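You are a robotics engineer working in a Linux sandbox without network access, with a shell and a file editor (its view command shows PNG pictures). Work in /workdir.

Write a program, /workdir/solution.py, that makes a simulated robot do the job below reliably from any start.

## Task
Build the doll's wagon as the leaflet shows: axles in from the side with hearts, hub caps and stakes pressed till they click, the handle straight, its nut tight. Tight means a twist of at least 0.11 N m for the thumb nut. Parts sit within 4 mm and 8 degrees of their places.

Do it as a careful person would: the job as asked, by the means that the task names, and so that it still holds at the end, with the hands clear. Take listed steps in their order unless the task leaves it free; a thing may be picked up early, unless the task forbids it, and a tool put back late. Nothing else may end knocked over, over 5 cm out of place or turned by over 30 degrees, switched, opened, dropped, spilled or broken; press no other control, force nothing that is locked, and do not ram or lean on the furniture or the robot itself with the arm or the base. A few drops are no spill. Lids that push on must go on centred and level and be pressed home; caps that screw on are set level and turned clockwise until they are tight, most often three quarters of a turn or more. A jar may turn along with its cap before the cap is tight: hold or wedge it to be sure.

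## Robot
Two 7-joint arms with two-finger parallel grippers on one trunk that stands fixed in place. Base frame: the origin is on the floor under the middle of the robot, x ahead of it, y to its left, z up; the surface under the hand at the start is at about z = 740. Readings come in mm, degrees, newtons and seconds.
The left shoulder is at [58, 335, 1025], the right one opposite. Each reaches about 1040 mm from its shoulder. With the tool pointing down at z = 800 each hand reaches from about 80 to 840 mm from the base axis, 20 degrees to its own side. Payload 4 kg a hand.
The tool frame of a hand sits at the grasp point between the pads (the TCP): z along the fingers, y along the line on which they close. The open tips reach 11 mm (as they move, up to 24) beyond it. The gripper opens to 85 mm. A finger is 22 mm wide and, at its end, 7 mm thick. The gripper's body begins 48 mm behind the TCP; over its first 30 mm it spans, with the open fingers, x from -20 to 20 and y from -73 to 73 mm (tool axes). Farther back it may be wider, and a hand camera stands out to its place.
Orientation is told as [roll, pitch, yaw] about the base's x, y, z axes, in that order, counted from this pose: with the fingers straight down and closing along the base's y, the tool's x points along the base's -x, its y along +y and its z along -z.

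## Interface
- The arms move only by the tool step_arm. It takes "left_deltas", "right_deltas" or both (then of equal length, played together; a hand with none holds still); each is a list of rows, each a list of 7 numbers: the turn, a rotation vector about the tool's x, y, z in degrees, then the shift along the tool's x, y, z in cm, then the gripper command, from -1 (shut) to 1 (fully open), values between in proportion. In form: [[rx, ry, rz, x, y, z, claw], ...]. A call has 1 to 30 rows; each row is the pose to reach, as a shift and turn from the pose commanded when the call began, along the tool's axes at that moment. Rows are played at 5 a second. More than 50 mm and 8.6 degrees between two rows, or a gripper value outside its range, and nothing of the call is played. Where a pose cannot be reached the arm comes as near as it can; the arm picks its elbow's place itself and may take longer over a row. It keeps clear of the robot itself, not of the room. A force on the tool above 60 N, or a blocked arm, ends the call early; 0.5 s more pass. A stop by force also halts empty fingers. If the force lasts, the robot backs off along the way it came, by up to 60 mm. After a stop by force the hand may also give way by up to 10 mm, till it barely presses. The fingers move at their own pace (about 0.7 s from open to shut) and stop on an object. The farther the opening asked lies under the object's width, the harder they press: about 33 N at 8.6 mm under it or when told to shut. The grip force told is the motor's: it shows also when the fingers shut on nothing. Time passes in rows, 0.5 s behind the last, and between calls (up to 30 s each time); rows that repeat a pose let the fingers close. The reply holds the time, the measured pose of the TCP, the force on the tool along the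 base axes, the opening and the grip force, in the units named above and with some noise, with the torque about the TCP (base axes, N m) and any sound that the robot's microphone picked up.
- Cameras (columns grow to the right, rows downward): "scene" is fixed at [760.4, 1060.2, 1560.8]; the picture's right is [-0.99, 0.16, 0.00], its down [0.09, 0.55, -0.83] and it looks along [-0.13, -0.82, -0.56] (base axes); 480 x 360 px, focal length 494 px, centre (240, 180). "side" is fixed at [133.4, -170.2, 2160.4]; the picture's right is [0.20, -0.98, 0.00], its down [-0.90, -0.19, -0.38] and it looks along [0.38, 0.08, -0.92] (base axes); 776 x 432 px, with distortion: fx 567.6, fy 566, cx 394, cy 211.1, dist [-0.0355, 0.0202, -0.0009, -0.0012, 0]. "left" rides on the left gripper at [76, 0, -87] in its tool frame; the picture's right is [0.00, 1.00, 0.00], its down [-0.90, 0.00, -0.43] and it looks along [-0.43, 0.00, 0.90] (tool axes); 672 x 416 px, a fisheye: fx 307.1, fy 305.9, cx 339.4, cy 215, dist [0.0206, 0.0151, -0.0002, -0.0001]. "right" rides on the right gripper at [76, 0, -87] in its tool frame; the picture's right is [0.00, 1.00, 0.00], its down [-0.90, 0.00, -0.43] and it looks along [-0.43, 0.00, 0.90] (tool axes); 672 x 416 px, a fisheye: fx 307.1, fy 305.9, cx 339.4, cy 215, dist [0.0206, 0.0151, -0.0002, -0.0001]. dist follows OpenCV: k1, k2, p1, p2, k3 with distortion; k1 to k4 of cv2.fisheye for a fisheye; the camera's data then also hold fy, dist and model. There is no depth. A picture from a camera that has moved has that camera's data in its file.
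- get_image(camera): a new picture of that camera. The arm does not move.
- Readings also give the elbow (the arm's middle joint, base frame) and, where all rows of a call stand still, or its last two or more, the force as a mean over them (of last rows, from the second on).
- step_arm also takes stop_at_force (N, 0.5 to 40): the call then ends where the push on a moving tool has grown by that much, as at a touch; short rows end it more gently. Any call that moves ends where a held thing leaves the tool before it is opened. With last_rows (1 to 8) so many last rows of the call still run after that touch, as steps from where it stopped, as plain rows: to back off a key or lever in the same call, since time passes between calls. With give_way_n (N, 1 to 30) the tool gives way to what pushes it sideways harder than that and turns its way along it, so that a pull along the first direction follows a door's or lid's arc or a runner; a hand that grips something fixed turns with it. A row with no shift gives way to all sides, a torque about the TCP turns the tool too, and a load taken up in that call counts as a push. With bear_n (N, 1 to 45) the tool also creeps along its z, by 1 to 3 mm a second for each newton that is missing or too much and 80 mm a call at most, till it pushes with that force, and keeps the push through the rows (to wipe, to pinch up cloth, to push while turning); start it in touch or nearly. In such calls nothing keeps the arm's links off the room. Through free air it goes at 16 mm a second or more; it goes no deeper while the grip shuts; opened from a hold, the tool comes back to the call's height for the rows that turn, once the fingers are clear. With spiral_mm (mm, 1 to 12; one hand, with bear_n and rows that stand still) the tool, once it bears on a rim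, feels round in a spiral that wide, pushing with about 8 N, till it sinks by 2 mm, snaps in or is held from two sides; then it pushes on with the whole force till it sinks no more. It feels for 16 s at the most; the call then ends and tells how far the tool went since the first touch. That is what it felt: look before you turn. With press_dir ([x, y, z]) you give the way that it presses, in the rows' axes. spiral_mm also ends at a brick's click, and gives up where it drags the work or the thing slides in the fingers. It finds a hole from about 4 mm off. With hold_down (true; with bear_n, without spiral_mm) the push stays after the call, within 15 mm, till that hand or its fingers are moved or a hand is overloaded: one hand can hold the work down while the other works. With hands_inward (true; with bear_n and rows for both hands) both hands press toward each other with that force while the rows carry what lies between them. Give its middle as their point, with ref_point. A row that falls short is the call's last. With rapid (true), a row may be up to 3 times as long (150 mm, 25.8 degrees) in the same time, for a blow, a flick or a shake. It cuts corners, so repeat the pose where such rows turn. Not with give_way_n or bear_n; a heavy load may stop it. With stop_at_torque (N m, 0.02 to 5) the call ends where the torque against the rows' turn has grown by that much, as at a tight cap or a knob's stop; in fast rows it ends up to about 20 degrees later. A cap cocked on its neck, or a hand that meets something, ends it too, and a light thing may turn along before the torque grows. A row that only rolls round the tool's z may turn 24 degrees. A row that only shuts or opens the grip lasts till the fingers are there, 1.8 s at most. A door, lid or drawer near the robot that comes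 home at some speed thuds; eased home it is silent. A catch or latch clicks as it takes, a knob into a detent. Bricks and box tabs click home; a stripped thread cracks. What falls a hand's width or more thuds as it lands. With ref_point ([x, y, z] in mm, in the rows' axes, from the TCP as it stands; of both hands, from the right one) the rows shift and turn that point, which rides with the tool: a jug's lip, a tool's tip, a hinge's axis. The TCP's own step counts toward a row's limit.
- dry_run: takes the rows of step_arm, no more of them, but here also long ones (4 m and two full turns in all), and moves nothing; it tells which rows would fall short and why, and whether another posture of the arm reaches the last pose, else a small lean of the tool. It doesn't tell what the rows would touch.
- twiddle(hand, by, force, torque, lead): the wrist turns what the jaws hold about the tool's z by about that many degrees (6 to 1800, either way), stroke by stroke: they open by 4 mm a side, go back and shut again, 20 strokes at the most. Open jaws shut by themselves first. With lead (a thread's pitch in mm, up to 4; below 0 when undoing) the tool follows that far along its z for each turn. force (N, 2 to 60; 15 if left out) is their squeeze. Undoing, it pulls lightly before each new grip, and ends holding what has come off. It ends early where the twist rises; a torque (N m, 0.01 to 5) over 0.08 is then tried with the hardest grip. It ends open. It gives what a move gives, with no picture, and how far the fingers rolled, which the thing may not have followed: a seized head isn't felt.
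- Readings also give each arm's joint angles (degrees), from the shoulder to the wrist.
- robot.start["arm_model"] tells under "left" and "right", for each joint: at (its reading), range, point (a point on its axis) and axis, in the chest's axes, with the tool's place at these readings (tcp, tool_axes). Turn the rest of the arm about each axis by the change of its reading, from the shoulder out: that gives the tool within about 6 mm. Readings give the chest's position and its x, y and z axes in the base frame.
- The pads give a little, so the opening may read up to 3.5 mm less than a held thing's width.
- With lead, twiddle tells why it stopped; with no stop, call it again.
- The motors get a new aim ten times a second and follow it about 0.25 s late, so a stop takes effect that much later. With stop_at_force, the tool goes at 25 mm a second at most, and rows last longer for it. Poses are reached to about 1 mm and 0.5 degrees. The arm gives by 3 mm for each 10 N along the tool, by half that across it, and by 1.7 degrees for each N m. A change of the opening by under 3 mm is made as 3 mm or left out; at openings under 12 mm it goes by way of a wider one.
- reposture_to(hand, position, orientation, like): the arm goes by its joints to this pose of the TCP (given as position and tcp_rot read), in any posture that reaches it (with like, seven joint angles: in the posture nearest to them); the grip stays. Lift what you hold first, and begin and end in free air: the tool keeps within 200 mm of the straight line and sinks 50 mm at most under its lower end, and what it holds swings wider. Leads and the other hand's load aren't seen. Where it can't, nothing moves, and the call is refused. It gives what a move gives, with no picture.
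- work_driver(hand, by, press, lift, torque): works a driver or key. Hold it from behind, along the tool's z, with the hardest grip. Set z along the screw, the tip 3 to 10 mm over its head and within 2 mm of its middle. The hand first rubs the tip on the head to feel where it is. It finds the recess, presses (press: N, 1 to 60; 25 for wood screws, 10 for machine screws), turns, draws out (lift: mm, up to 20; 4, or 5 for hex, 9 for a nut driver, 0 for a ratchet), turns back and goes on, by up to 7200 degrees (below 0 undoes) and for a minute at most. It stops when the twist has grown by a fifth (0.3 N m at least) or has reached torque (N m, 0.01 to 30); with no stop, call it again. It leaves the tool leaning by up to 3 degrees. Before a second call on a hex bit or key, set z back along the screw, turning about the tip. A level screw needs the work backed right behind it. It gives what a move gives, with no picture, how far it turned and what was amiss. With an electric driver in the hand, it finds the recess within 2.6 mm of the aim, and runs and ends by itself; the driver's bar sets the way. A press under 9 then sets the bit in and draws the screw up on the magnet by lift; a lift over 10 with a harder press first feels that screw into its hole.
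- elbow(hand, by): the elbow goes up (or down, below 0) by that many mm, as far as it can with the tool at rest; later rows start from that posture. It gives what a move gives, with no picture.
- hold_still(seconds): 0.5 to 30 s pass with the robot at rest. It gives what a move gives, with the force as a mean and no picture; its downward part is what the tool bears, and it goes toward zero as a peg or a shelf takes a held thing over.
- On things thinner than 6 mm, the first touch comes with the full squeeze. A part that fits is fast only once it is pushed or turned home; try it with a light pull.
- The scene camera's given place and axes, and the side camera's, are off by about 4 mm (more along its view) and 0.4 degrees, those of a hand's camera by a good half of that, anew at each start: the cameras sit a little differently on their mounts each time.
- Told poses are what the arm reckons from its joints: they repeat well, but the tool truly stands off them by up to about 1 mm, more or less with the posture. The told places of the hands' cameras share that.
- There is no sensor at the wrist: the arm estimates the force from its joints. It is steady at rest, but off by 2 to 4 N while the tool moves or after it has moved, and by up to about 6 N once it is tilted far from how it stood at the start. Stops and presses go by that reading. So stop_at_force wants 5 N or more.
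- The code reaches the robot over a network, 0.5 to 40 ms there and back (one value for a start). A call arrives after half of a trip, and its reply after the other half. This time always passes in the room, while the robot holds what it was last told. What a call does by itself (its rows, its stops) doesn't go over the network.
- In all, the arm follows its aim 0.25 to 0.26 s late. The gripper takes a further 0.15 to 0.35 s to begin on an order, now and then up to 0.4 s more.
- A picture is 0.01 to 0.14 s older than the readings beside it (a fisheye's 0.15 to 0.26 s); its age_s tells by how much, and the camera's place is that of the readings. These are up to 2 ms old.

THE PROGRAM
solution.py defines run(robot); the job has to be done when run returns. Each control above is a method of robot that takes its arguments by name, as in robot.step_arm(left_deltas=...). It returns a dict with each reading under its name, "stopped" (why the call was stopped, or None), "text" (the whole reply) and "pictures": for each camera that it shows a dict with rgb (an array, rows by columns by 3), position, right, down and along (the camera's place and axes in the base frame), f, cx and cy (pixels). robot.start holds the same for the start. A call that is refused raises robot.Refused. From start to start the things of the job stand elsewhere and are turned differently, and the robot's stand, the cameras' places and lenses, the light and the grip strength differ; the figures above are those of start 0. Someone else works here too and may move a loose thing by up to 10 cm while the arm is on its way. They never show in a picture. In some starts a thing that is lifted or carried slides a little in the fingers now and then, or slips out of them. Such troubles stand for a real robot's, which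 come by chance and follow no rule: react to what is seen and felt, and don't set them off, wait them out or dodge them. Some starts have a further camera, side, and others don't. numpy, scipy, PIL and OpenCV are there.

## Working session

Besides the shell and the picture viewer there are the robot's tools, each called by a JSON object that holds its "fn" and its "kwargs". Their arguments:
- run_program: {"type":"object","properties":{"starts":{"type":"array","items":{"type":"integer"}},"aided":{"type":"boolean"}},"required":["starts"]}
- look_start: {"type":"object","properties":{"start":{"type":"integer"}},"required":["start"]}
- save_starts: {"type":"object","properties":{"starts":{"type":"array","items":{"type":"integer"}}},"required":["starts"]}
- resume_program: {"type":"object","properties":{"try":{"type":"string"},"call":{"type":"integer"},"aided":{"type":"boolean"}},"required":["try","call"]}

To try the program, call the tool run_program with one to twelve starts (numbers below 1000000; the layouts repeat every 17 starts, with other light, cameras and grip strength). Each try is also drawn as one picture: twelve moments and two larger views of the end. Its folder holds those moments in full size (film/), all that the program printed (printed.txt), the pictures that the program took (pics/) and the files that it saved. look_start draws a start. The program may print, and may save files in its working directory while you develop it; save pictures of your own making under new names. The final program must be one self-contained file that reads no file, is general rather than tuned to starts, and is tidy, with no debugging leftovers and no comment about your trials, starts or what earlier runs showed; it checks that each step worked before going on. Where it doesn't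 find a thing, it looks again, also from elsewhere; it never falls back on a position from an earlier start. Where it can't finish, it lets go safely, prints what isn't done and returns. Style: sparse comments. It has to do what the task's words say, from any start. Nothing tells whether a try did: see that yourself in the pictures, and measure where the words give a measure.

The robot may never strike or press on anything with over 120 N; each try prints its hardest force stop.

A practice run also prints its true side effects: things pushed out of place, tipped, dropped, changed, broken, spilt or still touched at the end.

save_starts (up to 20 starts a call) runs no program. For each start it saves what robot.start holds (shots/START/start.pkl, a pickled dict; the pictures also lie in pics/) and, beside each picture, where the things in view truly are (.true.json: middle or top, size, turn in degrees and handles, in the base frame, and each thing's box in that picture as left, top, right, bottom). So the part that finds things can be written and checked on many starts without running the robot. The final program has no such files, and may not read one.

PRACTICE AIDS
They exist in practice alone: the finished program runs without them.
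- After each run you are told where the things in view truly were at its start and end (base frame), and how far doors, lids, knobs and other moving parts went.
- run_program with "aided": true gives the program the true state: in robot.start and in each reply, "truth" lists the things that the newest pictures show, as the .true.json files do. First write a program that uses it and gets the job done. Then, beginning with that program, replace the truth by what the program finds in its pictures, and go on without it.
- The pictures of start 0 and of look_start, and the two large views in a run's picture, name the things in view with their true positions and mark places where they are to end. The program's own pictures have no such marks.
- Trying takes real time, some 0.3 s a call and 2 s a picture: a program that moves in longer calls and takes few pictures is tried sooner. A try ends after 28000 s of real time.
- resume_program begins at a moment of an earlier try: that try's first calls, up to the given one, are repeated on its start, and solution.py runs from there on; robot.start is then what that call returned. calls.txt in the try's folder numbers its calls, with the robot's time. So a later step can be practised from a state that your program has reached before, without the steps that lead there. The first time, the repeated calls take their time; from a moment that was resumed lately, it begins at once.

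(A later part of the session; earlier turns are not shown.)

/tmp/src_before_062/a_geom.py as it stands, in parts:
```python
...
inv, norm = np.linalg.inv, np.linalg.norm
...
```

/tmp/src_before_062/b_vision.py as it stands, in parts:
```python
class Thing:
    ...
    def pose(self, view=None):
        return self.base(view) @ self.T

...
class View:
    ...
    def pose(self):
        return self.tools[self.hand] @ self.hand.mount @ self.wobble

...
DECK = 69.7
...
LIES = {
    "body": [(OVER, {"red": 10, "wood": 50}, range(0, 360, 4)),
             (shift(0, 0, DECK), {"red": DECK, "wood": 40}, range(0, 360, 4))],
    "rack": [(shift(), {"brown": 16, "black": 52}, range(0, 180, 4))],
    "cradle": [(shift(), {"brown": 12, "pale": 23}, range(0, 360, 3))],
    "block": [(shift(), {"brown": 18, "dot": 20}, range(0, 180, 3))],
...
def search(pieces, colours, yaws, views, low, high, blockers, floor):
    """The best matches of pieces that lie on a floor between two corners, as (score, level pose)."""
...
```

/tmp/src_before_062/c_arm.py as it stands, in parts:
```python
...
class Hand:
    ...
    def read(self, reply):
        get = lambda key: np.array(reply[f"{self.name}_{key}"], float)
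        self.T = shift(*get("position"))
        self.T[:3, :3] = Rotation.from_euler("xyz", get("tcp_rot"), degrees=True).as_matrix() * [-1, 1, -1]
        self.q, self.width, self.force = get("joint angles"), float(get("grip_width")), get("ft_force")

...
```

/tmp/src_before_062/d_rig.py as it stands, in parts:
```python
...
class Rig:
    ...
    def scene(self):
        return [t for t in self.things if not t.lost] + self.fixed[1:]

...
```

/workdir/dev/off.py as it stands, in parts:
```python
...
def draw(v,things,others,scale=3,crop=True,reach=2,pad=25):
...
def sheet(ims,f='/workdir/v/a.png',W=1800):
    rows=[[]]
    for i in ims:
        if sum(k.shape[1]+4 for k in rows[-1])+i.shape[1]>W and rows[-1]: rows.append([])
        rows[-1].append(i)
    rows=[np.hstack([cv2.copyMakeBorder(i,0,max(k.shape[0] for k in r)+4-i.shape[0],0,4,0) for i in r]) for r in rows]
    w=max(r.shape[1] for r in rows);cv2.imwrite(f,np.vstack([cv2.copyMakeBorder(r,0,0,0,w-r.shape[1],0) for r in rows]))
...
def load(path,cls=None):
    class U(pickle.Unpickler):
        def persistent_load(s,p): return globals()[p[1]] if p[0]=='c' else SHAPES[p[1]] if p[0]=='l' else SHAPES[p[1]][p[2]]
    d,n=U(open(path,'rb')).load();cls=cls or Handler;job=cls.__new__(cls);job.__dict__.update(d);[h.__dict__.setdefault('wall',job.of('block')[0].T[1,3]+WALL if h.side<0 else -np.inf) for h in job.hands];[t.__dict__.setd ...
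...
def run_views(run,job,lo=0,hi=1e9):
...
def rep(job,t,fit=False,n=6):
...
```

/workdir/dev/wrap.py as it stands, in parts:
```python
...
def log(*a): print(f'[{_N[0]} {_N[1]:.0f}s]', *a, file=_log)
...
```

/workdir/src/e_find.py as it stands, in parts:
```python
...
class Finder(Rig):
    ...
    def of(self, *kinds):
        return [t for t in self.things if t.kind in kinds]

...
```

```bash
cd /workdir; H=30 W=190 ./tr 062_start2075 150 216; ./lg 062_start2075 . 200 | awk '{n=substr($1,2)+0} n>=195 && n<=224' | grep step_ | cut -c1-100; H=20 W=170 ./tr 062_start2074 1267 1340; cat > /tmp/a.py <<'E'
import cv2,glob
exec(open('/workdir/dev/off.py').read())
ims=[cv2.resize(cv2.imread(f'/workdir/runs/062_start2075/fits/{n}.jpg'),None,fx=.65,fy=.65) for n in ('021_0','021_1','026_0','029_0')]
sheet(ims)
E
python3 /tmp/a.py
```

```text
153 fit#14 leave body on - q=0.82 ok moved [ 0.1 -0.2 0. ] [-0. 0. -0.4] 
164 fit#15 see_body body on - q=0.91 ok moved [0. 0.3 0. ] [-0. 0. 0.4] 
164 > take left axle [704.9 254.4 761. ] slant 90 at [ 14.4 0. -90. ] open 20 pen 0.5
172 fit#17 reach axle on - q=0.93 ok moved [ 0.4 0.6 -0. ] [-0. 0. 0.] 
193 fit#18 <genexpr> wheel on - q=0.73 ok moved [-0.3 0.5 0. ] [-0.2 -0.4 -1.1] 
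193 fit#19 in_hand axle 2 snug final [-0.2 0.2 0.5] q=0.90/0.89 gain -1 snug [-0.2 0.2 0.4] slid [-0.1 0.3 2.1] -0.5 was now 
215 fit#21 in_hand axle 2 SLID final [-0.4 0.2 33.9] q=0.31/0.73 gain 103 snug [-0.1 -0.7 0.3] slid [-0.4 0.1 34. ] -16.3 was now 
[195 317s] step_ r 6 [ 556.5 -100.7 1010. ] w 55.7 F [0.9 1.5 0.1] 
[196 319s] step_ r 6 [ 476. -260.4 1007.2] w 55.7 F [-1.1 0.1 -0.5] 
[197 321s] step_ r 6 [ 369.8 -359.3 1000. ] w 55.7 F [0.1 0.4 0.4] 
[198 322s] step_ l 6 [645.6 436.4 801.8] w 5.6 F [-0.1 1.2 -0.9] 
[199 326s] step_ l 17 [613.4 429.6 799. ] w 5.6 F [ 0.3 1.1 -0.6] {'stop_at_force': 5} 
[200 329s] step_ l 9 [613.4 429.3 806. ] w 5.6 F [ 1.3 -1.1 -1.2] 
[201 331s] step_ l 8 [614. 429.7 876.5] w 5.6 F [ 0.8 -1.4 -1.3] 
[202 334s] step_ l 11 [562. 303.6 874.2] w 5.6 F [-0.5 1. -0.4] 
[203 336s] step_ l 11 [506. 167.3 871.2] w 5.6 F [ 1.3 1.3 -1.8] 
[204 339s] step_ l 10 [459.1 52.3 868. ] w 5.6 F [ 1.5 -0.2 -0.4] 
[205 341s] step_ l 8 [458.8 51.9 868.9] w 8.0 F [-0.3 0.6 0.2] 
[206 343s] step_ l 9 [459.2 51.8 868.7] w 5.6 F [ 1.4 -0.9 -1.5] 
[207 345s] step_ l 5 [481.6 54.1 828.8] w 5.6 F [ 0.1 -0.2 -1. ] 
[208 348s] step_ r 5 [ 444.2 -301.3 1007.8] w 55.7 F [0. 0.8 0.6] 
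[209 349s] step_ r 4 [ 502.7 -230. 1001.6] w 55.7 F [-0.4 1.1 -0.3] 
[210 350s] step_ r 4 [ 542.9 -152.8 987.5] w 55.7 F [0. 2.2 0.3] 
[211 352s] step_ r 4 [565. -92.7 975.4] w 55.7 F [0.4 1.5 0.7] 
[216 358s] step_ r 3 [565.1 -92.9 975.6] w 55.7 F [0.4 1.3 0.7] 
[217 360s] step_ r 4 [ 573. -136.2 915.1] w 55.7 F [ 0.3 0.8 -0.9] 
[218 361s] step_ r 4 [ 569.4 -188.1 857.6] w 55.7 F [1. 2.3 0.4] 
[221 364s] step_ r 3 [ 569.7 -188.9 857.5] w 42.4 F [ 0.9 2.6 -0.3] 
[222 365s] step_ r 5 [ 565.1 -174.1 831.6] w 42.4 F [0.1 1.6 0.2] 
[223 368s] step_ r 7 [ 559. -157.4 800.8] w 42.4 F [ 0.9 1.4 -0.5] {'stop_at_force': 12} 
[224 369s] step_ r 3 [ 559.1 -157.7 800.8] w 22.1 F [ 0.6 1.6 -0.5] 
1267 fit#197 reach body on - q=0.83 ok moved [-0.1 -0. -0. ] [ 0. 0. -0.] 
1277 fit#198 leave body on - q=0.84 ok moved [ 0.5 -0.3 -0. ] [-0. 0. -0.2] 
1277 > locate nut [ 499.8 -161.1 812.4]
1292 fit#200 recognise nut ok propped moved [-132.1 52.7 9.7] at [ 367.7 -108.4 822.1] 
1301 fit#201 recognise nut ok propped moved [ 0. 0.2 -0.2] at [ 367.7 -108.2 821.9] 
1301 TROUBLE the nut cannot be taken move_aside:1446 move_aside:1443
1301 > tidy_up
1306 fit#202 see_body body on - q=0.78 ok moved [-0. -0.2 0. ] [-0. -0. 0.1] 
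1306 > locate nut [ 367.7 -108.2 821.9]
1317 fit#204 recognise nut ok propped moved [0.7 0.6 1.2] at [ 368.4 -107.6 823.1] 
1317 STEP thumb nut
1323 fit#205 see_body body on - q=0.76 ok moved [0.4 0.2 0. ] [-0. -0. 0.] 
1323 fit#206 see_handle handle on body q=0.82 ok moved [-0.8 0.2 -1.6] [-0. 2.7 -1.2] 
1323 TROUBLE the nut cannot be taken clear:1474 move_aside:1443
1323 > tidy_up
1329 fit#207 see_body body on - q=0.76 ok moved [-0.6 0.1 0. ] [-0. -0. -0.1] 
1329 > locate nut [ 368.4 -107.6 823.1]
1339 fit#209 recognise nut ok propped moved [-0.3 -0.4 -0.5] at [ 368.1 -108. 822.6] 
1339 STEP thumb nut
```

View /workdir/v/a.png

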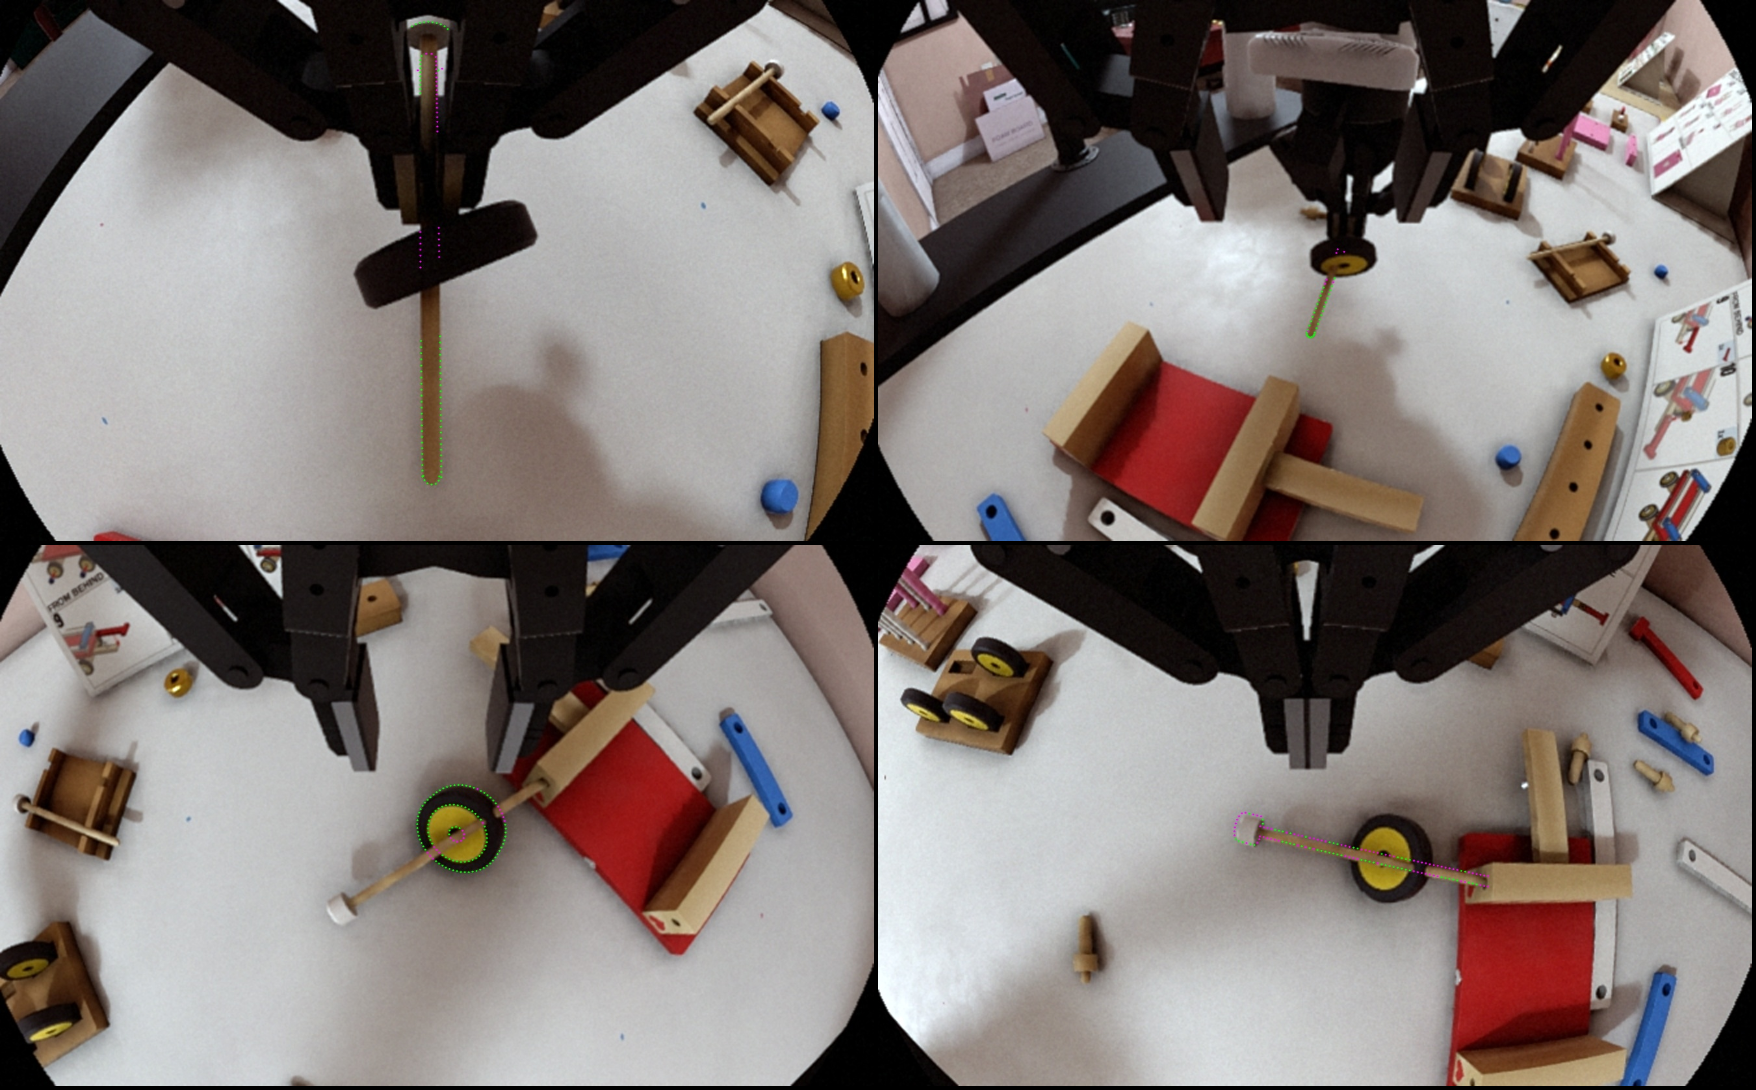

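```bash
cd /workdir; ./lg 062_start2075 . 200 | awk '{n=substr($1,2)+0} n>=225 && n<=246' | cut -c1-130; python3 - <<'E'
import glob,re,collections
C=collections.Counter()
for f in sorted(glob.glob('runs/0[456]*/log.txt')):
    L=open(f).read().split('\n')
    for i,l in enumerate(L):
        if '> insert left axle' in l:
            rows=[]
            for j in range(i+1,min(i+60,len(L))):
                if 'push_home' in L[j] or 'TROUBLE' in L[j]: break
                if "'stop_at_force': 5" in L[j]:
                    m=re.search(r'stopped in row (\d+)',L[j]);rows.append(int(m[1]) if m else 0)
            if any(rows): print(f.split('/')[1],rows,[re.search(r'in_hand.*?final [^]]*\]',k)[0] for k in L[i-22:i] if 'in_hand' in k])
            C[any(rows)]+=1
print(C)
E
grep -h "in_hand axle . SLID" runs/0[456]*/log.txt | cut -c1-150
```

```text
[225 371s] step_ l 6 [495.2 21.4 805.6] w 6.1 F [ 0.3 0. -1.8] 
[226 376s] step_ l 28 [505.3 -7. 804.5] w 6.1 F [ 2.3 0.8 -3.5] {'stop_at_force': 5}  stopped in row 24 (left hand): FORCE
[227 378s] step_ l 8 [493.8 25.1 806. ] w 6.1 F [-0.1 -0.4 0. ] 
[228 380s] step_ l 4 [495.5 20.7 804. ] w 6.1 F [ 0.5 0.3 -0.1] 
[229 383s] step_ l 28 [498.8 12. 803.6] w 6.1 F [ 1.2 0.8 -1.5] {'stop_at_force': 5}  stopped in row 11 (left hand): FORCE
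[230 384s] step_ l 5 [494.5 24.6 804.2] w 6.1 F [0.9 0.3 0.1] 
[231 386s] step_ l 4 [493.9 20.8 804.1] w 6.1 F [ 1.9 1.3 -0.7] 
[232 389s] step_ l 28 [498.4 8.5 804.3] w 6.1 F [ 0.3 0.7 -1.8] {'stop_at_force': 5}  stopped in row 14 (left hand): FORCE
[233 391s] step_ l 6 [492. 24. 804.5] w 6.1 F [2.4 1. 0. ] 
[234 392s] step_ l 4 [493.4 20. 806.4] w 6.1 F [0.9 0.9 0.7] 
[235 395s] step_ l 28 [498.1 6.3 806.2] w 6.1 F [ 1.3 0.7 -0.9] {'stop_at_force': 5}  stopped in row 13 (left hand): FORCE
[236 397s] step_ l 6 [491.7 24.1 806.6] w 6.1 F [1.4 0.3 0.2] 
[237 398s] step_ l 4 [493.8 21. 807.4] w 6.1 F [ 1.8 0.8 -1. ] 
[238 402s] step_ l 28 [499.7 4.9 807.7] w 5.6 F [0.4 0.6 0.2] {'stop_at_force': 5}  stopped in row 16 (left hand): FORCE
[239 404s] step_ l 6 [492.8 24.6 808.2] w 5.6 F [ 2.3 -0.7 -1.1] 
[240 405s] step_ l 4 [495.9 21.8 807. ] w 5.6 F [ 2.5 -0.9 -0.9] 
[241 411s] step_ l 28 [508.6 -12.6 806.8] w 5.6 F [ 1. 0.2 -0.9] {'stop_at_force': 5}  stopped in row 28 (left hand): FORCE
[242 413s] step_ l 3 [508.6 -12.6 806.9] w 20.0 F [ 1.2 -0.3 -0.4] 
[243 415s] step_ l 6 [494.8 19.1 798.2] w 20.0 F [ 0.7 -0.6 -0.3] 
[244 416s] step_ l 3 [495.2 19.1 798.3] w 0.0 F [ 1. -0.6 -0.8] 
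[244 416s] TROUBLE something slipped from the left hand ['_att:2285', 'attempt:2134', 'fit_axle:1809', 'grip:764', 'play:746']
[244 416s] > tidy_up
[245 419s] step_ l 8 [481.6 55.1 829.1] w 0.0 F [ 3.1 0.3 -1.6] 
[246 420s] step_ r 3 [ 564.5 -170.4 800.5] w 36.5 F [ 0.4 2. -0.4] 
[207 472s] fit#27 in_hand axle 2 SLID q=0.56/0.59 gain 8 snug [ 0.1  0.2 -0.3] slid [-5.   0.2 -4.1] 4.5 was true-[-1  0 -1] now true-[ 5 -1  2] tilt9
[165 354s] fit#22 in_hand axle 2 SLID q=0.88/0.93 gain 12 snug [0.1 0.5 0.2] slid [0.1 0.3 0.2] 0.0 was true-[1 1 0] now true-[1 0 0] tilt98
[239 520s] fit#32 in_hand axle 2 SLID q=0.67/0.76 gain 18 snug [-0.   0.2 -0.1] slid [-4.7  0.2  3. ] -0.1 was true-[1 1 0] now true-[-3 -2  3] tilt98
[178 410s] fit#24 in_hand axle 2 SLID q=0.79/0.86 gain 10 snug [-0.2  0.   0.6] slid [-0.   0.3  2.5] -0.1 was true-[0 0 0] now true-[1 0 2] tilt90
[260 575s] fit#39 in_hand axle 2 SLID q=0.83/0.89 gain 15 snug [ 0.2  0.3 -0.1] slid [-0.1  0.1  0.3] 1.0 was true-[ 0 -1  0] now true-[ 1 -1  1] tilt
[112 247s] fit#15 in_hand axle 2 SLID final [-12.    0.1  -0.2] q=0.71/0.86 gain 53 snug [-0.1  0.2 -0.3] slid [-12.    0.1  -0.1] 0.2 was true-[-11  
[533 1075s] fit#56 in_hand axle 2 SLID final [-11.7   0.1  -0.8] q=0.55/0.70 gain 52 snug [-0.1  0.1 -0.3] slid [-11.7   0.   -0.8] 0.4 was true-[-11 
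[134 291s] fit#17 in_hand axle 2 SLID final [ 1.2  0.1 -4.4] q=0.69/0.74 gain 21 snug [ 0.7 -0.  -1.2] slid [ 1.2  0.1 -4.2] 4.7 was true-[0 0 0] now 
[201 391s] fit#32 in_hand axle 2 SLID final [  1.5  -0.  -16.9] q=0.60/0.82 gain 61 snug [ 0.5  0.3 -0.9] slid [  1.4  -0.  -16.9] 10.2 was true-[0 4 
[247 453s] fit#28 in_hand axle 2 SLID final [  2.1   0.5 -21.2] q=0.58/0.86 gain 81 snug [ 0.6  0.3 -0.2] slid [  2.    0.5 -20.9] 11.5 was true-[-1  
[276 568s] fit#35 in_hand axle 2 SLID final [0. 0. 0.] q=0.13/0.24 gain 27 snug [ 0.  -0.2  0. ] slid [-6.1 -0.  13.2] -9.6 was true-[ 0 -1 -1] now tr
[292 598s] fit#38 in_hand axle 2 SLID final [0. 0. 0.] q=0.16/0.28 gain 28 snug [-0.1 -0.1  0. ] slid [-6.7  0.  13.2] -9.5 was true-[ 1  0 -1] now tr
[537 1078s] fit#90 in_hand axle 2 SLID final [-19.9   0.    0.2] q=0.55/0.79 gain 91 snug [-1.  -0.2  2.2] slid [-20.2   0.1   1.3] 1.8 was true-[ 0 -
[217 440s] fit#35 in_hand axle 2 SLID final [ -2.3   0.3 -16.8] q=0.62/0.89 gain 66 snug [ 1.2  0.3 -1.3] slid [ -2.2   0.2 -17.5] 10.0 was true-[-1  
[110 241s] fit#15 in_hand axle 2 SLID final [-11.7   0.2  -2.5] q=0.70/0.87 gain 43 snug [-0.7  0.1  0.7] slid [-11.9   0.1  -1.9] -0.6 was true-[-11 
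[158 316s] fit#19 in_hand axle 2 SLID final [-3.4 -0.4  6.9] q=0.81/0.86 gain 11 snug [-2.  -0.6  2.3] slid [-3.3 -0.4  6.5] -4.6 was  now 
[162 340s] fit#20 in_hand axle 2 SLID final [-10.2   0.3  -4.6] q=0.74/0.87 gain 38 snug [-0.1  0.1  0.2] slid [-10.4   0.1  -4.3] 0.1 was  now 
[241 499s] fit#30 in_hand axle 2 SLID final [-12.1   0.3   1.1] q=0.75/0.87 gain 49 snug [-0.2  0.2  0.9] slid [-12.1   0.3   1. ] -0.8 was  now 
[229 455s] fit#33 in_hand axle 2 SLID final [-11.2   0.2  -3.3] q=0.66/0.77 gain 29 snug [ 0.1  0.1 -0.1] slid [-11.    0.1  -3.5] -0.1 was  now 
[142 280s] fit#19 in_hand axle 2 SLID final [-12.2   0.3   0.3] q=0.65/0.80 gain 58 snug [-0.3  0.2 -0. ] slid [-12.2   0.2   0.3] 0.3 was  now 
[278 544s] fit#30 in_hand axle 2 SLID final [-3.6 -0.2  8.7] q=0.69/0.82 gain 36 snug [-0.5 -0.4  1.3] slid [-3.2 -0.1  8.1] -6.3 was  now 
[248 506s] fit#35 in_hand axle 2 SLID final [-0.6  0.2  1.3] q=0.72/0.78 gain 13 snug [-0.2  0.   0.3] slid [-0.5  0.1  0.7] 0.4 was  now 
[249 503s] fit#35 in_hand axle 2 SLID final [0.  0.3 1.7] q=0.81/0.86 gain 11 snug [0.  0.1 0.7] slid [-0.1  0.2  1.7] 0.2 was  now 
[251 514s] fit#38 in_hand axle 2 SLID final [-0.   0.1  4.3] q=0.83/0.88 gain 12 snug [-0.2 -0.1  1.3] slid [-0.1  0.1  3.8] -2.1 was  now 
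[122 244s] fit#16 in_hand axle 2 SLID final [-11.7   0.4  -3.5] q=0.74/0.89 gain 42 snug [-0.5  0.3  0.3] slid [-11.8   0.3  -3.4] 0.2 was  now 
[247 498s] fit#32 in_hand axle 2 SLID final [-0.4  0.5  3.3] q=0.76/0.80 gain 12 snug [-0.6  0.1  0.5] slid [-0.6  0.3  2.9] -2.3 was  now 
[173 316s] fit#23 in_hand axle 2 SLID final [-11.2   0.   -2.5] q=0.72/0.85 gain 48 snug [-0.2  0.   0.3] slid [-11.1   0.   -2.5] -0.1 was  now 
[258 484s] fit#34 in_hand axle 2 SLID final [-11.9   0.   -0.2] q=0.69/0.85 gain 62 snug [-0.2  0.1 -0.3] slid [-11.9   0.   -0.1] 0.1 was  now 
[171 303s] fit#21 in_hand axle 2 SLID final [-0.6 -0.   3.1] q=0.75/0.78 gain 10 snug [ 0.5 -0.  -0.6] slid [-0.6  0.1  2.7] -2.3 was  now 
[278 490s] fit#29 in_hand axle 2 SLID final [0.4 0.2 8.9] q=0.82/0.90 gain 19 snug [-0.5 -0.1  1.4] slid [0.3 0.2 8.6] -4.4 was  now 
[290 538s] fit#40 in_hand axle 2 SLID final [-1.6  0.3  4.6] q=0.78/0.86 gain 26 snug [-0.2  0.1  1. ] slid [-1.6  0.3  4.1] -3.5 was  now 
[167 319s] fit#22 in_hand axle 2 SLID final [-11.4   0.2  -2. ] q=0.67/0.85 gain 43 snug [0.1 0.  0.3] slid [-11.4   0.1  -2.1] -0.3 was  now 
[203 392s] fit#27 in_hand axle 2 SLID final [ 0.1  0.1 -0. ] q=0.81/0.82 gain 10 snug [-0.   0.1  0.4] slid [0.1 0.1 0.3] 2.8 was  now 
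[220 426s] fit#29 in_hand axle 2 SLID final [-0.3  0.1  1.3] q=0.70/0.82 gain 28 snug [-0.1  0.   0.3] slid [-0.3 -0.   0.8] -3.2 was  now 
[203 354s] fit#22 in_hand axle 2 SLID final [-11.1   0.2  -0.6] q=0.71/0.88 gain 70 snug [-0.2  0.2 -0.4] slid [-11.1   0.2  -0.5] 0.2 was  now 
[232 409s] fit#24 in_hand axle 2 SLID final [0.1 0.  4.5] q=0.82/0.86 gain 14 snug [0.  0.2 2.2] slid [0.2 0.  4.5] -1.3 was  now 
[162 312s] fit#22 in_hand axle 2 SLID final [-11.5   0.1  -0.3] q=0.73/0.85 gain 32 snug [-0.5 -0.1  0.8] slid [-11.5   0.   -0.6] -1.1 was  now 
[303 567s] fit#42 in_hand axle 2 SLID final [-0.8  0.2  0.5] q=0.62/0.74 gain 29 snug [-0.6  0.2  0.4] slid [-15.5   0.2  -3.9] 0.6 was  now 
[322 607s] fit#44 in_hand axle 2 SLID final [-9.4  0.1 -3.1] q=0.69/0.74 gain 13 snug [-0.2 -0.2  0.3] slid [-9.4 -0.1 -3.6] -1.9 was  now 
[327 569s] fit#32 in_hand axle 2 SLID final [-3.3  0.1 14.6] q=0.62/0.68 gain 13 snug [-0.1 -0.6  0.7] slid [-3.2  0.1 14.7] -8.3 was  now 
[137 263s] fit#16 in_hand axle 2 SLID final [-12.1   0.1  -2.4] q=0.69/0.83 gain 35 snug [-0.4  0.1  0.7] slid [-12.2   0.   -2.1] 2.2 was  now 
[155 299s] fit#18 in_hand axle 2 SLID final [-0.6  0.2  2.6] q=0.75/0.80 gain 12 snug [-0.4  0.   0.9] slid [-0.7  0.1  2.3] -2.6 was  now 
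[220 422s] fit#27 in_hand axle 2 SLID final [-11.1   0.   -2.8] q=0.70/0.85 gain 40 snug [-0.2  0.1  0.5] slid [-11.2   0.   -2.7] 3.2 was  now 
[245 482s] fit#30 in_hand axle 2 SLID final [ 0.8  0.1 -1.3] q=0.67/0.71 gain 12 snug [ 0.6  0.1 -0.6] slid [ 0.8  0.1 -1.2] 2.6 was  now 
[159 299s] fit#19 in_hand axle 2 SLID final [-10.9   0.2  -5.6] q=0.70/0.81 gain 28 snug [0.2 0.1 0.1] slid [-10.9   0.2  -5.6] -0.9 was  now 
[243 465s] fit#30 in_hand axle 2 SLID final [-11.7   0.3  -3.8] q=0.68/0.83 gain 48 snug [-0.2  0.2 -0.1] slid [-11.7   0.3  -3.8] -0.1 was  now 
[272 479s] fit#34 in_hand axle 2 SLID final [-0.1  0.1  0.1] q=0.61/0.66 gain 10 snug [-0.1  0.1  0.1] slid [  4.1  -0.5 -12.9] 12.5 was  now 
[293 518s] fit#36 in_hand axle 2 SLID final [-11.    0.1  -3.4] q=0.65/0.73 gain 15 snug [-0.1  0.1  0.6] slid [-10.9   0.1  -3.7] -0.8 was  now 
[246 420s] fit#24 in_hand axle 2 SLID final [-0.2  0.  16.6] q=0.41/0.71 gain 92 snug [-0.9  0.   0.4] slid [-0.1  0.  16.6] -8.7 was  now 
[178 297s] fit#16 in_hand axle 2 SLID final [-12.2   0.   -2.5] q=0.75/0.89 gain 57 snug [-0.7  0.1  0.6] slid [-12.1   0.1  -2.4] -0.1 was  now 
[286 487s] fit#27 in_hand axle 2 SLID final [-11.4   0.   -2.3] q=0.75/0.91 gain 65 snug [-0.4 -0.1  0.4] slid [-11.4   0.   -2.2] -0.1 was  now 
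[281 525s] fit#41 in_hand axle 2 SLID final [-0.7  0.2  0.4] q=0.78/0.89 gain 27 snug [-1.   0.2  0.4] slid [ 2.6 -0.8 16.4] -1.1 was  now 
[561 1106s] fit#106 in_hand axle 2 SLID final [-10.1  -0.6  17.5] q=0.40/0.55 gain 47 snug [0.1 0.7 0.3] slid [-10.3  -0.1  17. ] -7.7 was  now 
[581 1148s] fit#108 in_hand axle 2 SLID final [ 3.9  0.5 -7. ] q=0.71/0.84 gain 33 snug [ 1.6  0.7 -1.7] slid [ 4.   0.5 -7.3] 4.2 was  now 
[196 363s] fit#24 in_hand axle 2 SLID final [-2.2 -0.1  7.4] q=0.78/0.86 gain 22 snug [-1.4 -0.2  1.7] slid [-2.2 -0.   6.9] -5.5 was  now 
[152 280s] fit#18 in_hand axle 2 SLID final [-11.1   0.4   0. ] q=0.68/0.87 gain 77 snug [-0.   0.2  0. ] slid [-11.1   0.3   0.1] 0.2 was  now 
[243 461s] fit#29 in_hand axle 2 SLID final [-11.1   0.2  -2.5] q=0.69/0.85 gain 38 snug [0.  0.2 0. ] slid [-11.1   0.2  -2.5] 1.8 was  now 
[382 761s] fit#69 in_hand axle 2 SLID final [-3.8 -0.1 14.5] q=0.42/0.63 gain 72 snug [-0.7  0.3  1.6] slid [-3.8 -0.1 14.7] -6.5 was  now 
[252 484s] fit#45 in_hand axle 2 SLID final [-1.5 -0.1  7.3] q=0.77/0.86 gain 20 snug [-0.8 -0.4  1.9] slid [-1.5 -0.1  7. ] -2.2 was  now 
[259 481s] fit#33 in_hand axle 2 SLID final [-10.5   0.4  -3. ] q=0.53/0.67 gain 47 snug [ 0.4  0.3 -0.1] slid [-10.5   0.4  -2.9] 0.0 was  now 
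[281 516s] fit#32 in_hand axle 2 SLID final [-1.6 -0.1  6.9] q=0.86/0.90 gain 10 snug [-1.1 -0.3  1.7] slid [-1.7 -0.1  6.8] -4.9 was  now 
[194 360s] fit#24 in_hand axle 2 SLID final [ 1.   0.1 -2.5] q=0.76/0.83 gain 14 snug [ 0.7  0.  -0.5] slid [ 0.9  0.1 -2.5] 2.7 was  now 
[215 354s] fit#21 in_hand axle 2 SLID final [-0.4  0.2 33.9] q=0.31/0.73 gain 103 snug [-0.1 -0.7  0.3] slid [-0.4  0.1 34. ] -16.3 was  now 
[280 521s] fit#32 in_hand axle 2 SLID final [-0.2  0.2  4.6] q=0.84/0.88 gain 16 snug [-0.3  0.   1.1] slid [-0.3  0.2  4.2] -2.0 was  now Traceback (most recent call last):
  File "<stdin>", line 12, in <module>
TypeError: 'NoneType' object is not subscriptable
```

```bash
cd /workdir; cat > /tmp/a.py <<'E'
exec(open('/workdir/dev/off.py').read())
job=load('/workdir/runs/062_start2074/mark_1317.pkl',Builder)
t=job.of('nut')[0]
print(inv(job.body.pose())@t.pose(),DECK,LIES['nut'])
rep(job,t,False,5)
V=run_views('062_start2074',job,1310,1325)
sheet([draw(v,[t],job.scene(),4,pad=70) for v in V])
E
python3 /tmp/a.py | cut -c1-200
```

```text
[[ -0.08   0.47   0.88  -9.95]
 [ -0.11   0.87  -0.47 -13.19]
 [ -0.99  -0.14  -0.02  13.19]
 [  0.     0.     0.     1.  ]] 69.7 [(array([[1., 0., 0., 0.],
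       [0., 1., 0., 0.],
       [0., 0., 1., 0.],
       [0., 0., 0., 1.]]), {'brass': 9}, [0]), (array([[ 0.,  0.,  1., -7.],
       [ 0.,  1.,  0.,  0.],
       [-1.,  0.,  0., 12.],
       [ 0.,  0.,  0.,  1.]]), {'brass': 16}, range(0, 180, 20))]
left nut [ 368.43 -107.58  823.11] [ 0.62  0.79 -0.02] 144
   (-3.2, 0.2, 24.2, 38.2, 0, 52, 0.0, {'long rail10': -3.2})
   (-3.2, 0.2, 24.2, 38.2, 0, 52, 0.0, {'long rail10': -3.2})
   (-3.2, 0.2, 24.2, 38.2, 0, 52, 0.0, {'long rail10': -3.2})
   (-3.2, 0.2, 24.2, 38.2, 0, 52, 0.0, {'long rail10': -3.2})
   (-3.4, 0.8, 24.2, 31.2, 15, 52, 0.0, {'long rail10': -3.4})
right nut [ 368.43 -107.58  823.11] [ 0.62  0.79 -0.02] 88
   (-3.2, 0.2, 24.2, 38.2, 0, 52, np.float64(0.23), {'long rail10': -3.2})
   (-3.2, 0.2, 24.2, 38.2, 0, 52, np.float64(0.38), {'long rail10': -3.2})
   (-3.2, 0.2, 24.2, 38.2, 0, 52, np.float64(0.38), {'long rail10': -3.2})
   (-3.2, 0.2, 24.2, 38.2, 0, 52, np.float64(0.23), {'long rail10': -3.2})
   (-3.4, 0.8, 24.2, 31.2, 15, 52, np.float64(0.99), {'long rail10': -3.4})
```

View /workdir/v/a.png

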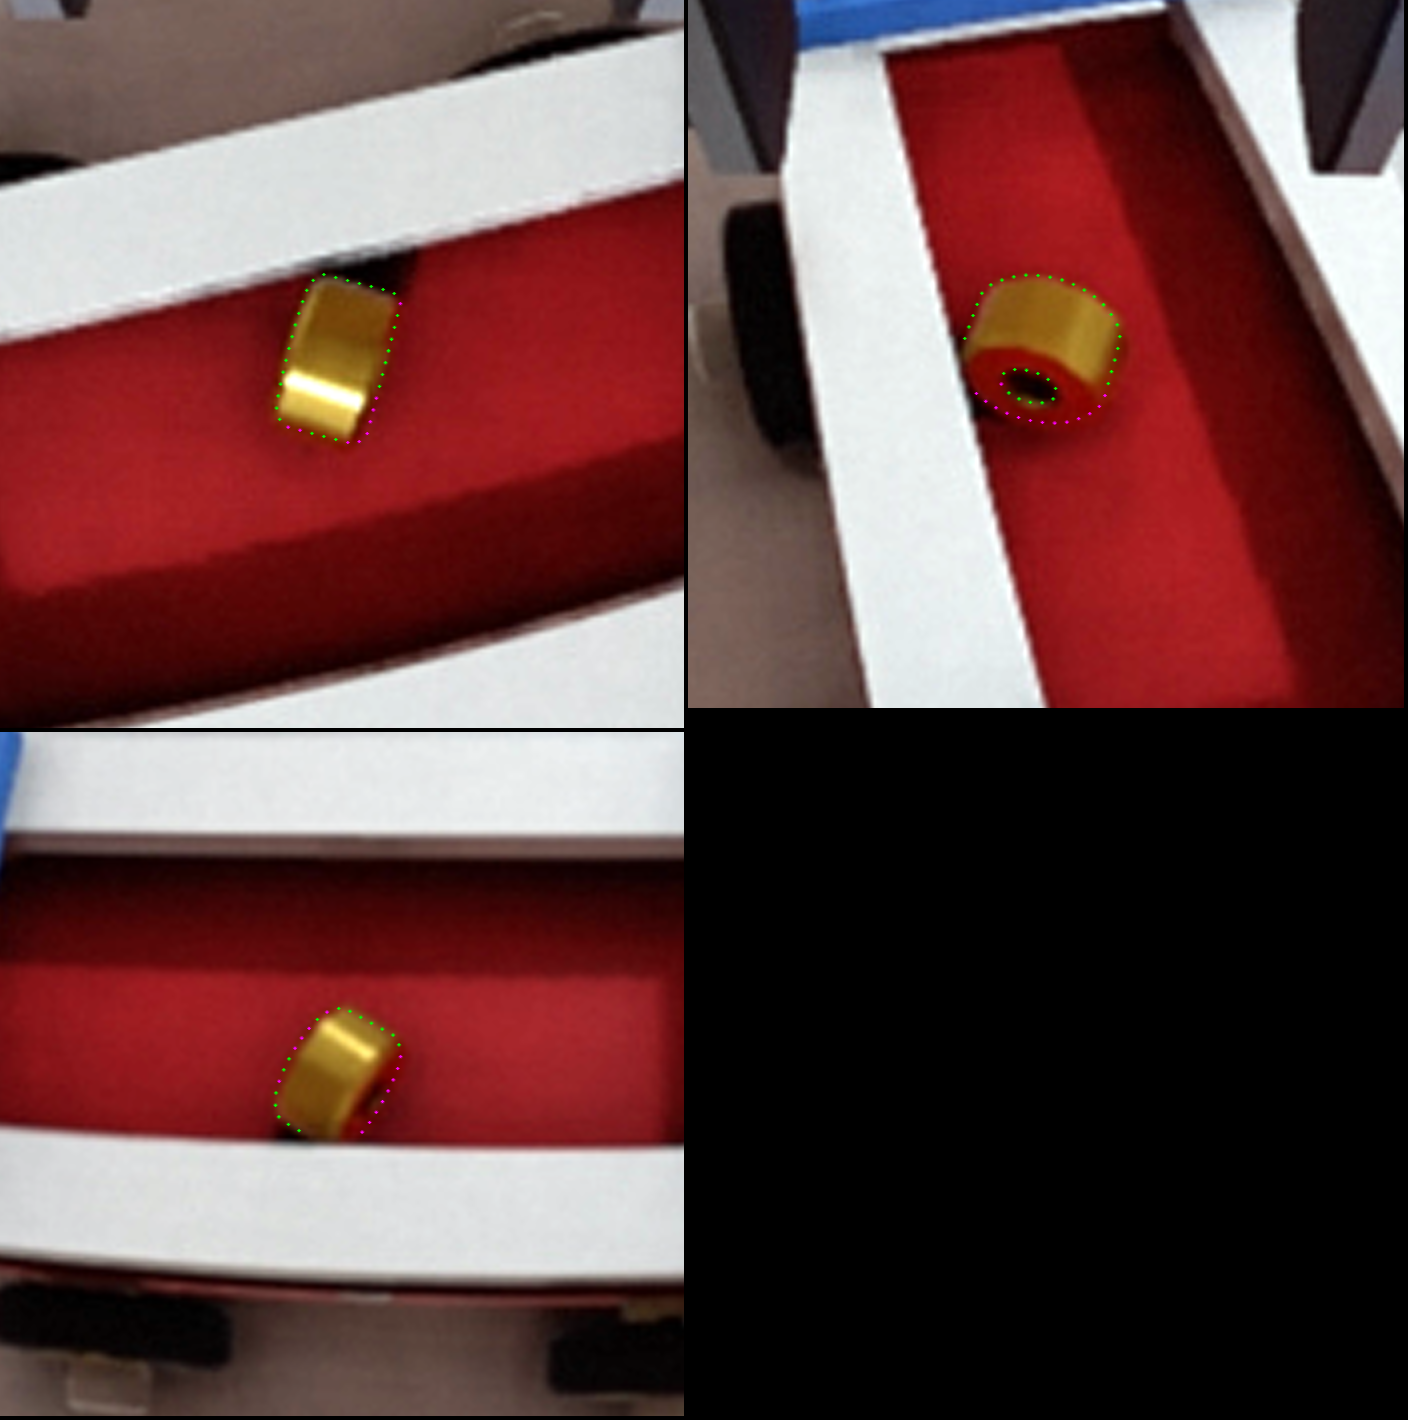

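```bash
cd /workdir; python3 - <<'E'
import glob,re,collections
C=collections.Counter()
for f in sorted(glob.glob('runs/0[456]*/log.txt')):
    L=open(f).read().split('\n')
    for i,l in enumerate(L):
        m=re.search(r'> insert \w+ ([a-z ]+?) +\[',l)
        if m:
            k=m[1];rows=[]
            for j in range(i+1,min(i+60,len(L))):
                if '> ' in L[j] or 'TROUBLE' in L[j] or 'fit#' in L[j]: break
                if "'stop_at_force': 5" in L[j]:
                    m=re.search(r'stopped in row (\d+)',L[j]);rows.append(int(m[1]) if m else 0)
            C[k,len(rows)]+=1
            if len(rows)>2: print(f.split('/')[1],k,rows)
print(sorted(C.items()))
E
sed -n 224,228p runs/062_start2075/calls.txt | cut -c1-250; grep -m1 -o "stopped in row 24.*" runs/062_start2075/log.txt | cut -c1-420
```

```text
041_start3 axle [8, 9, 0, 0]
041_start3 axle [8, 9, 10, 10, 11, 12, 13, 0, 0]
041_start8 axle [11, 11, 11, 14, 0, 6]
042_start3 axle [9, 10, 0, 0]
042_start8 axle [0, 0, 0]
043_start3 axle [9, 10, 0, 0]
043_start4 axle [9, 9, 10, 12, 12, 13, 15, 15, 17, 17, 0, 0]
043_start7 axle [9, 9, 10, 10, 0, 0]
044_start4 axle [6, 0, 0]
045_start11 axle [23, 0, 0]
046_start2004 axle [9, 9, 0, 0]
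047_start2009 axle [10, 10, 13, 14, 0, 0]
047_start2013 stake [7, 7, 6, 0]
049_start2016 cap [12, 10, 0]
049_start2018 stake [7, 7, 8, 9, 10, 9, 9, 10, 9, 8, 0]
049_start2019 stake [8, 7, 7, 8, 7, 7, 0]
051_start2025 axle [7, 7, 9, 10, 11, 12, 14, 13, 15, 17, 17, 18, 18]
051_start2028 stake [8, 7, 7, 8, 7, 12]
055_start2042 stake [8, 8, 0]
055_start2043 axle [8, 9, 9, 0, 0]
055_start2045 axle [8, 0, 0]
057_start2049 axle [15, 8, 0, 4]
057_start2049 stake [8, 8, 12]
057_start2050 stake [9, 8, 0]
059_start2054 stake [9, 7, 9, 9, 8, 0]
059_start2057 axle [20, 0, 0]
061_start2061 axle [8, 0, 10]
061_start2063 wheel [11, 13, 16, 17, 19, 19, 22, 0]
061_start2063 wheel [19, 10, 22, 23]
061_start2063 wheel [7, 13, 13, 18, 20, 21, 0]
061_start2064 axle [9, 0, 0]
062_start2069 axle [9, 9, 11, 0, 0]
062_start2069 stake [9, 9, 8, 8, 0]
062_start2075 axle [24, 11, 14, 13, 16, 28]
062_start2076 stake [8, 9, 10, 8, 8, 0]
062_start2076 stake [9, 7, 9, 7, 9, 7, 7, 8, 12]
[(('axle', 2), 184), (('axle', 3), 7), (('axle', 4), 5), (('axle', 5), 2), (('axle', 6), 4), (('axle', 9), 1), (('axle', 12), 1), (('axle', 13), 1), (('cap', 1), 175), (('cap', 3), 1), (('long rail', 1), 159), (('short rail', 1), 155), (('short rail', 2), 1), (('stake', 1), 324), (('stake', 2), 5), (('stake', 3), 3), (('stake', 4), 1), (('stake', 5), 1), (('stake', 6), 3), (('stake', 7), 1), (('stake', 9), 1), (('stake', 11), 1), (('wheel', 1), 183), (('wheel', 2), 1), (('wheel', 4), 1), (('wheel', 7), 1), (('wheel', 8), 1)]
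224 369.2 s step_arm
225 370.9 s step_arm
226 376.4 s step_arm
227 378.5 s step_arm
228 379.9 s step_arm
stopped in row 24 (left hand)': "the force on the tool changed by as much as was asked; the commanded pose now lies on the row's line, as far along as the tool got"} stopped in row 24 (left hand): the force on the tool changed by as much as was asked; the commanded pose now lies on the row's line, as far along as the tool got
```

```bash
cd /workdir; python3 - <<'E'
import glob,re,collections
for r in ('051_start2025','062_start2069','047_start2009','043_start4','041_start3','057_start2049','062_start2075','062_start2070'):
    L=open(f'runs/{r}/log.txt').read().split('\n')
    for i,l in enumerate(L):
        if '> insert left axle' in l:
            a=next(k for k in L[i::-1] if 'step_ r' in k);j=next(j for j in range(i,len(L)) if 'step_ r' in L[j])
            n=sum('changed by' in k for k in L[i:j])
            f=lambda k:re.sub(' +',' ',re.search(r'step_ r \d+ (.*?) q ',k)[1])
            print(r,n,f(a),'->',f(L[j]))
E
```

```text
051_start2025 13 [ 531.9 -180.3 801.2] w 22.0 F [ 1.1 -1.6 4.2] -> [ 535.9 -198.7 801.3] w 36.4 F [3.3 0.6 2.7]
051_start2025 0 [ 531.5 -181.5 801.5] w 22.0 F [ 0.5 -0.1 3.1] -> [ 531.6 -181.8 801.6] w 50.4 F [2.2 1.1 2.4]
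051_start2025 0 [ 407.9 -181.9 801.9] w 22.0 F [0.2 0.8 2.9] -> [ 408.1 -181.8 801.4] w 50.4 F [3. 0.3 3.6]
062_start2069 0 [ 556.8 -168.7 801.5] w 22.0 F [ 1.6 -0.3 1.4] -> [ 556.8 -169.1 801.2] w 50.4 F [ 0.7 -1.6 -1. ]
062_start2069 3 [ 434.7 -191.3 801.3] w 22.0 F [ 1.9 -1.7 0.7] -> [ 435.4 -194.3 800.9] w 50.4 F [ 1.9 -0.1 -1.5]
047_start2009 4 [ 552.6 -161.1 800.9] w 22.0 F [-0.6 0.5 3.1] -> [ 554.7 -169.2 800.6] w 50.5 F [ 0.5 -0.2 0.5]
047_start2009 0 [ 430.1 -169.2 801.3] w 22.0 F [-0.9 -0.4 1. ] -> [ 430.3 -169.4 801. ] w 50.5 F [-0.5 -1.4 0.5]
043_start4 0 [ 552.4 -179.4 801.2] w 22.0 F [ 1.1 -0.1 -0.2] -> [ 552.5 -179.4 801. ] w 50.4 F [-1. 0.2 0.8]
043_start4 10 [ 428.1 -180.4 801.8] w 22.0 F [-0.2 0.4 -0.8] -> [ 431.7 -193.7 801.5] w 36.3 F [ 0.6 0.1 -1.1]
041_start3 2 [ 557.5 -168.7 801.5] w 21.9 F [-0.7 0.3 1.5] -> [ 558.2 -172. 801.1] w 50.3 F [ 0. 0. -0.9]
041_start3 9 [ 436.3 -195.7 801.2] w 21.9 F [-0.7 -0.6 -0.2] -> [ 441. -206.4 800.8] w 36.4 F [-1.2 -0.6 -0.5]
057_start2049 1 [ 556.4 -169.1 801.1] w 22.0 F [0. 1.5 0.1] -> [ 557.4 -171.5 801. ] w 50.4 F [ 0.6 1.4 -0.9]
057_start2049 5 [ 435.1 -193.7 801.9] w 22.0 F [1.2 1.9 0.9] -> [ 436.8 -199.5 801.6] w 50.4 F [ 1.5 2.8 -0.7]
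062_start2075 6 [ 559.1 -157.7 800.8] w 22.1 F [ 0.6 1.6 -0.5] -> [ 564.5 -170.4 800.5] w 36.5 F [ 0.4 2. -0.4]
062_start2070 0 [ 552.5 -181.1 801.9] w 22.0 F [-3.1 2.5 1.9] -> [ 552.5 -181.3 801.5] w 50.4 F [-3. 2.1 0.3]
062_start2070 0 [ 428.3 -180.8 801.4] w 22.0 F [-1.9 -0.5 2.9] -> [ 428.6 -180.7 801.5] w 50.8 F [-1.6 0.4 0.7]
```

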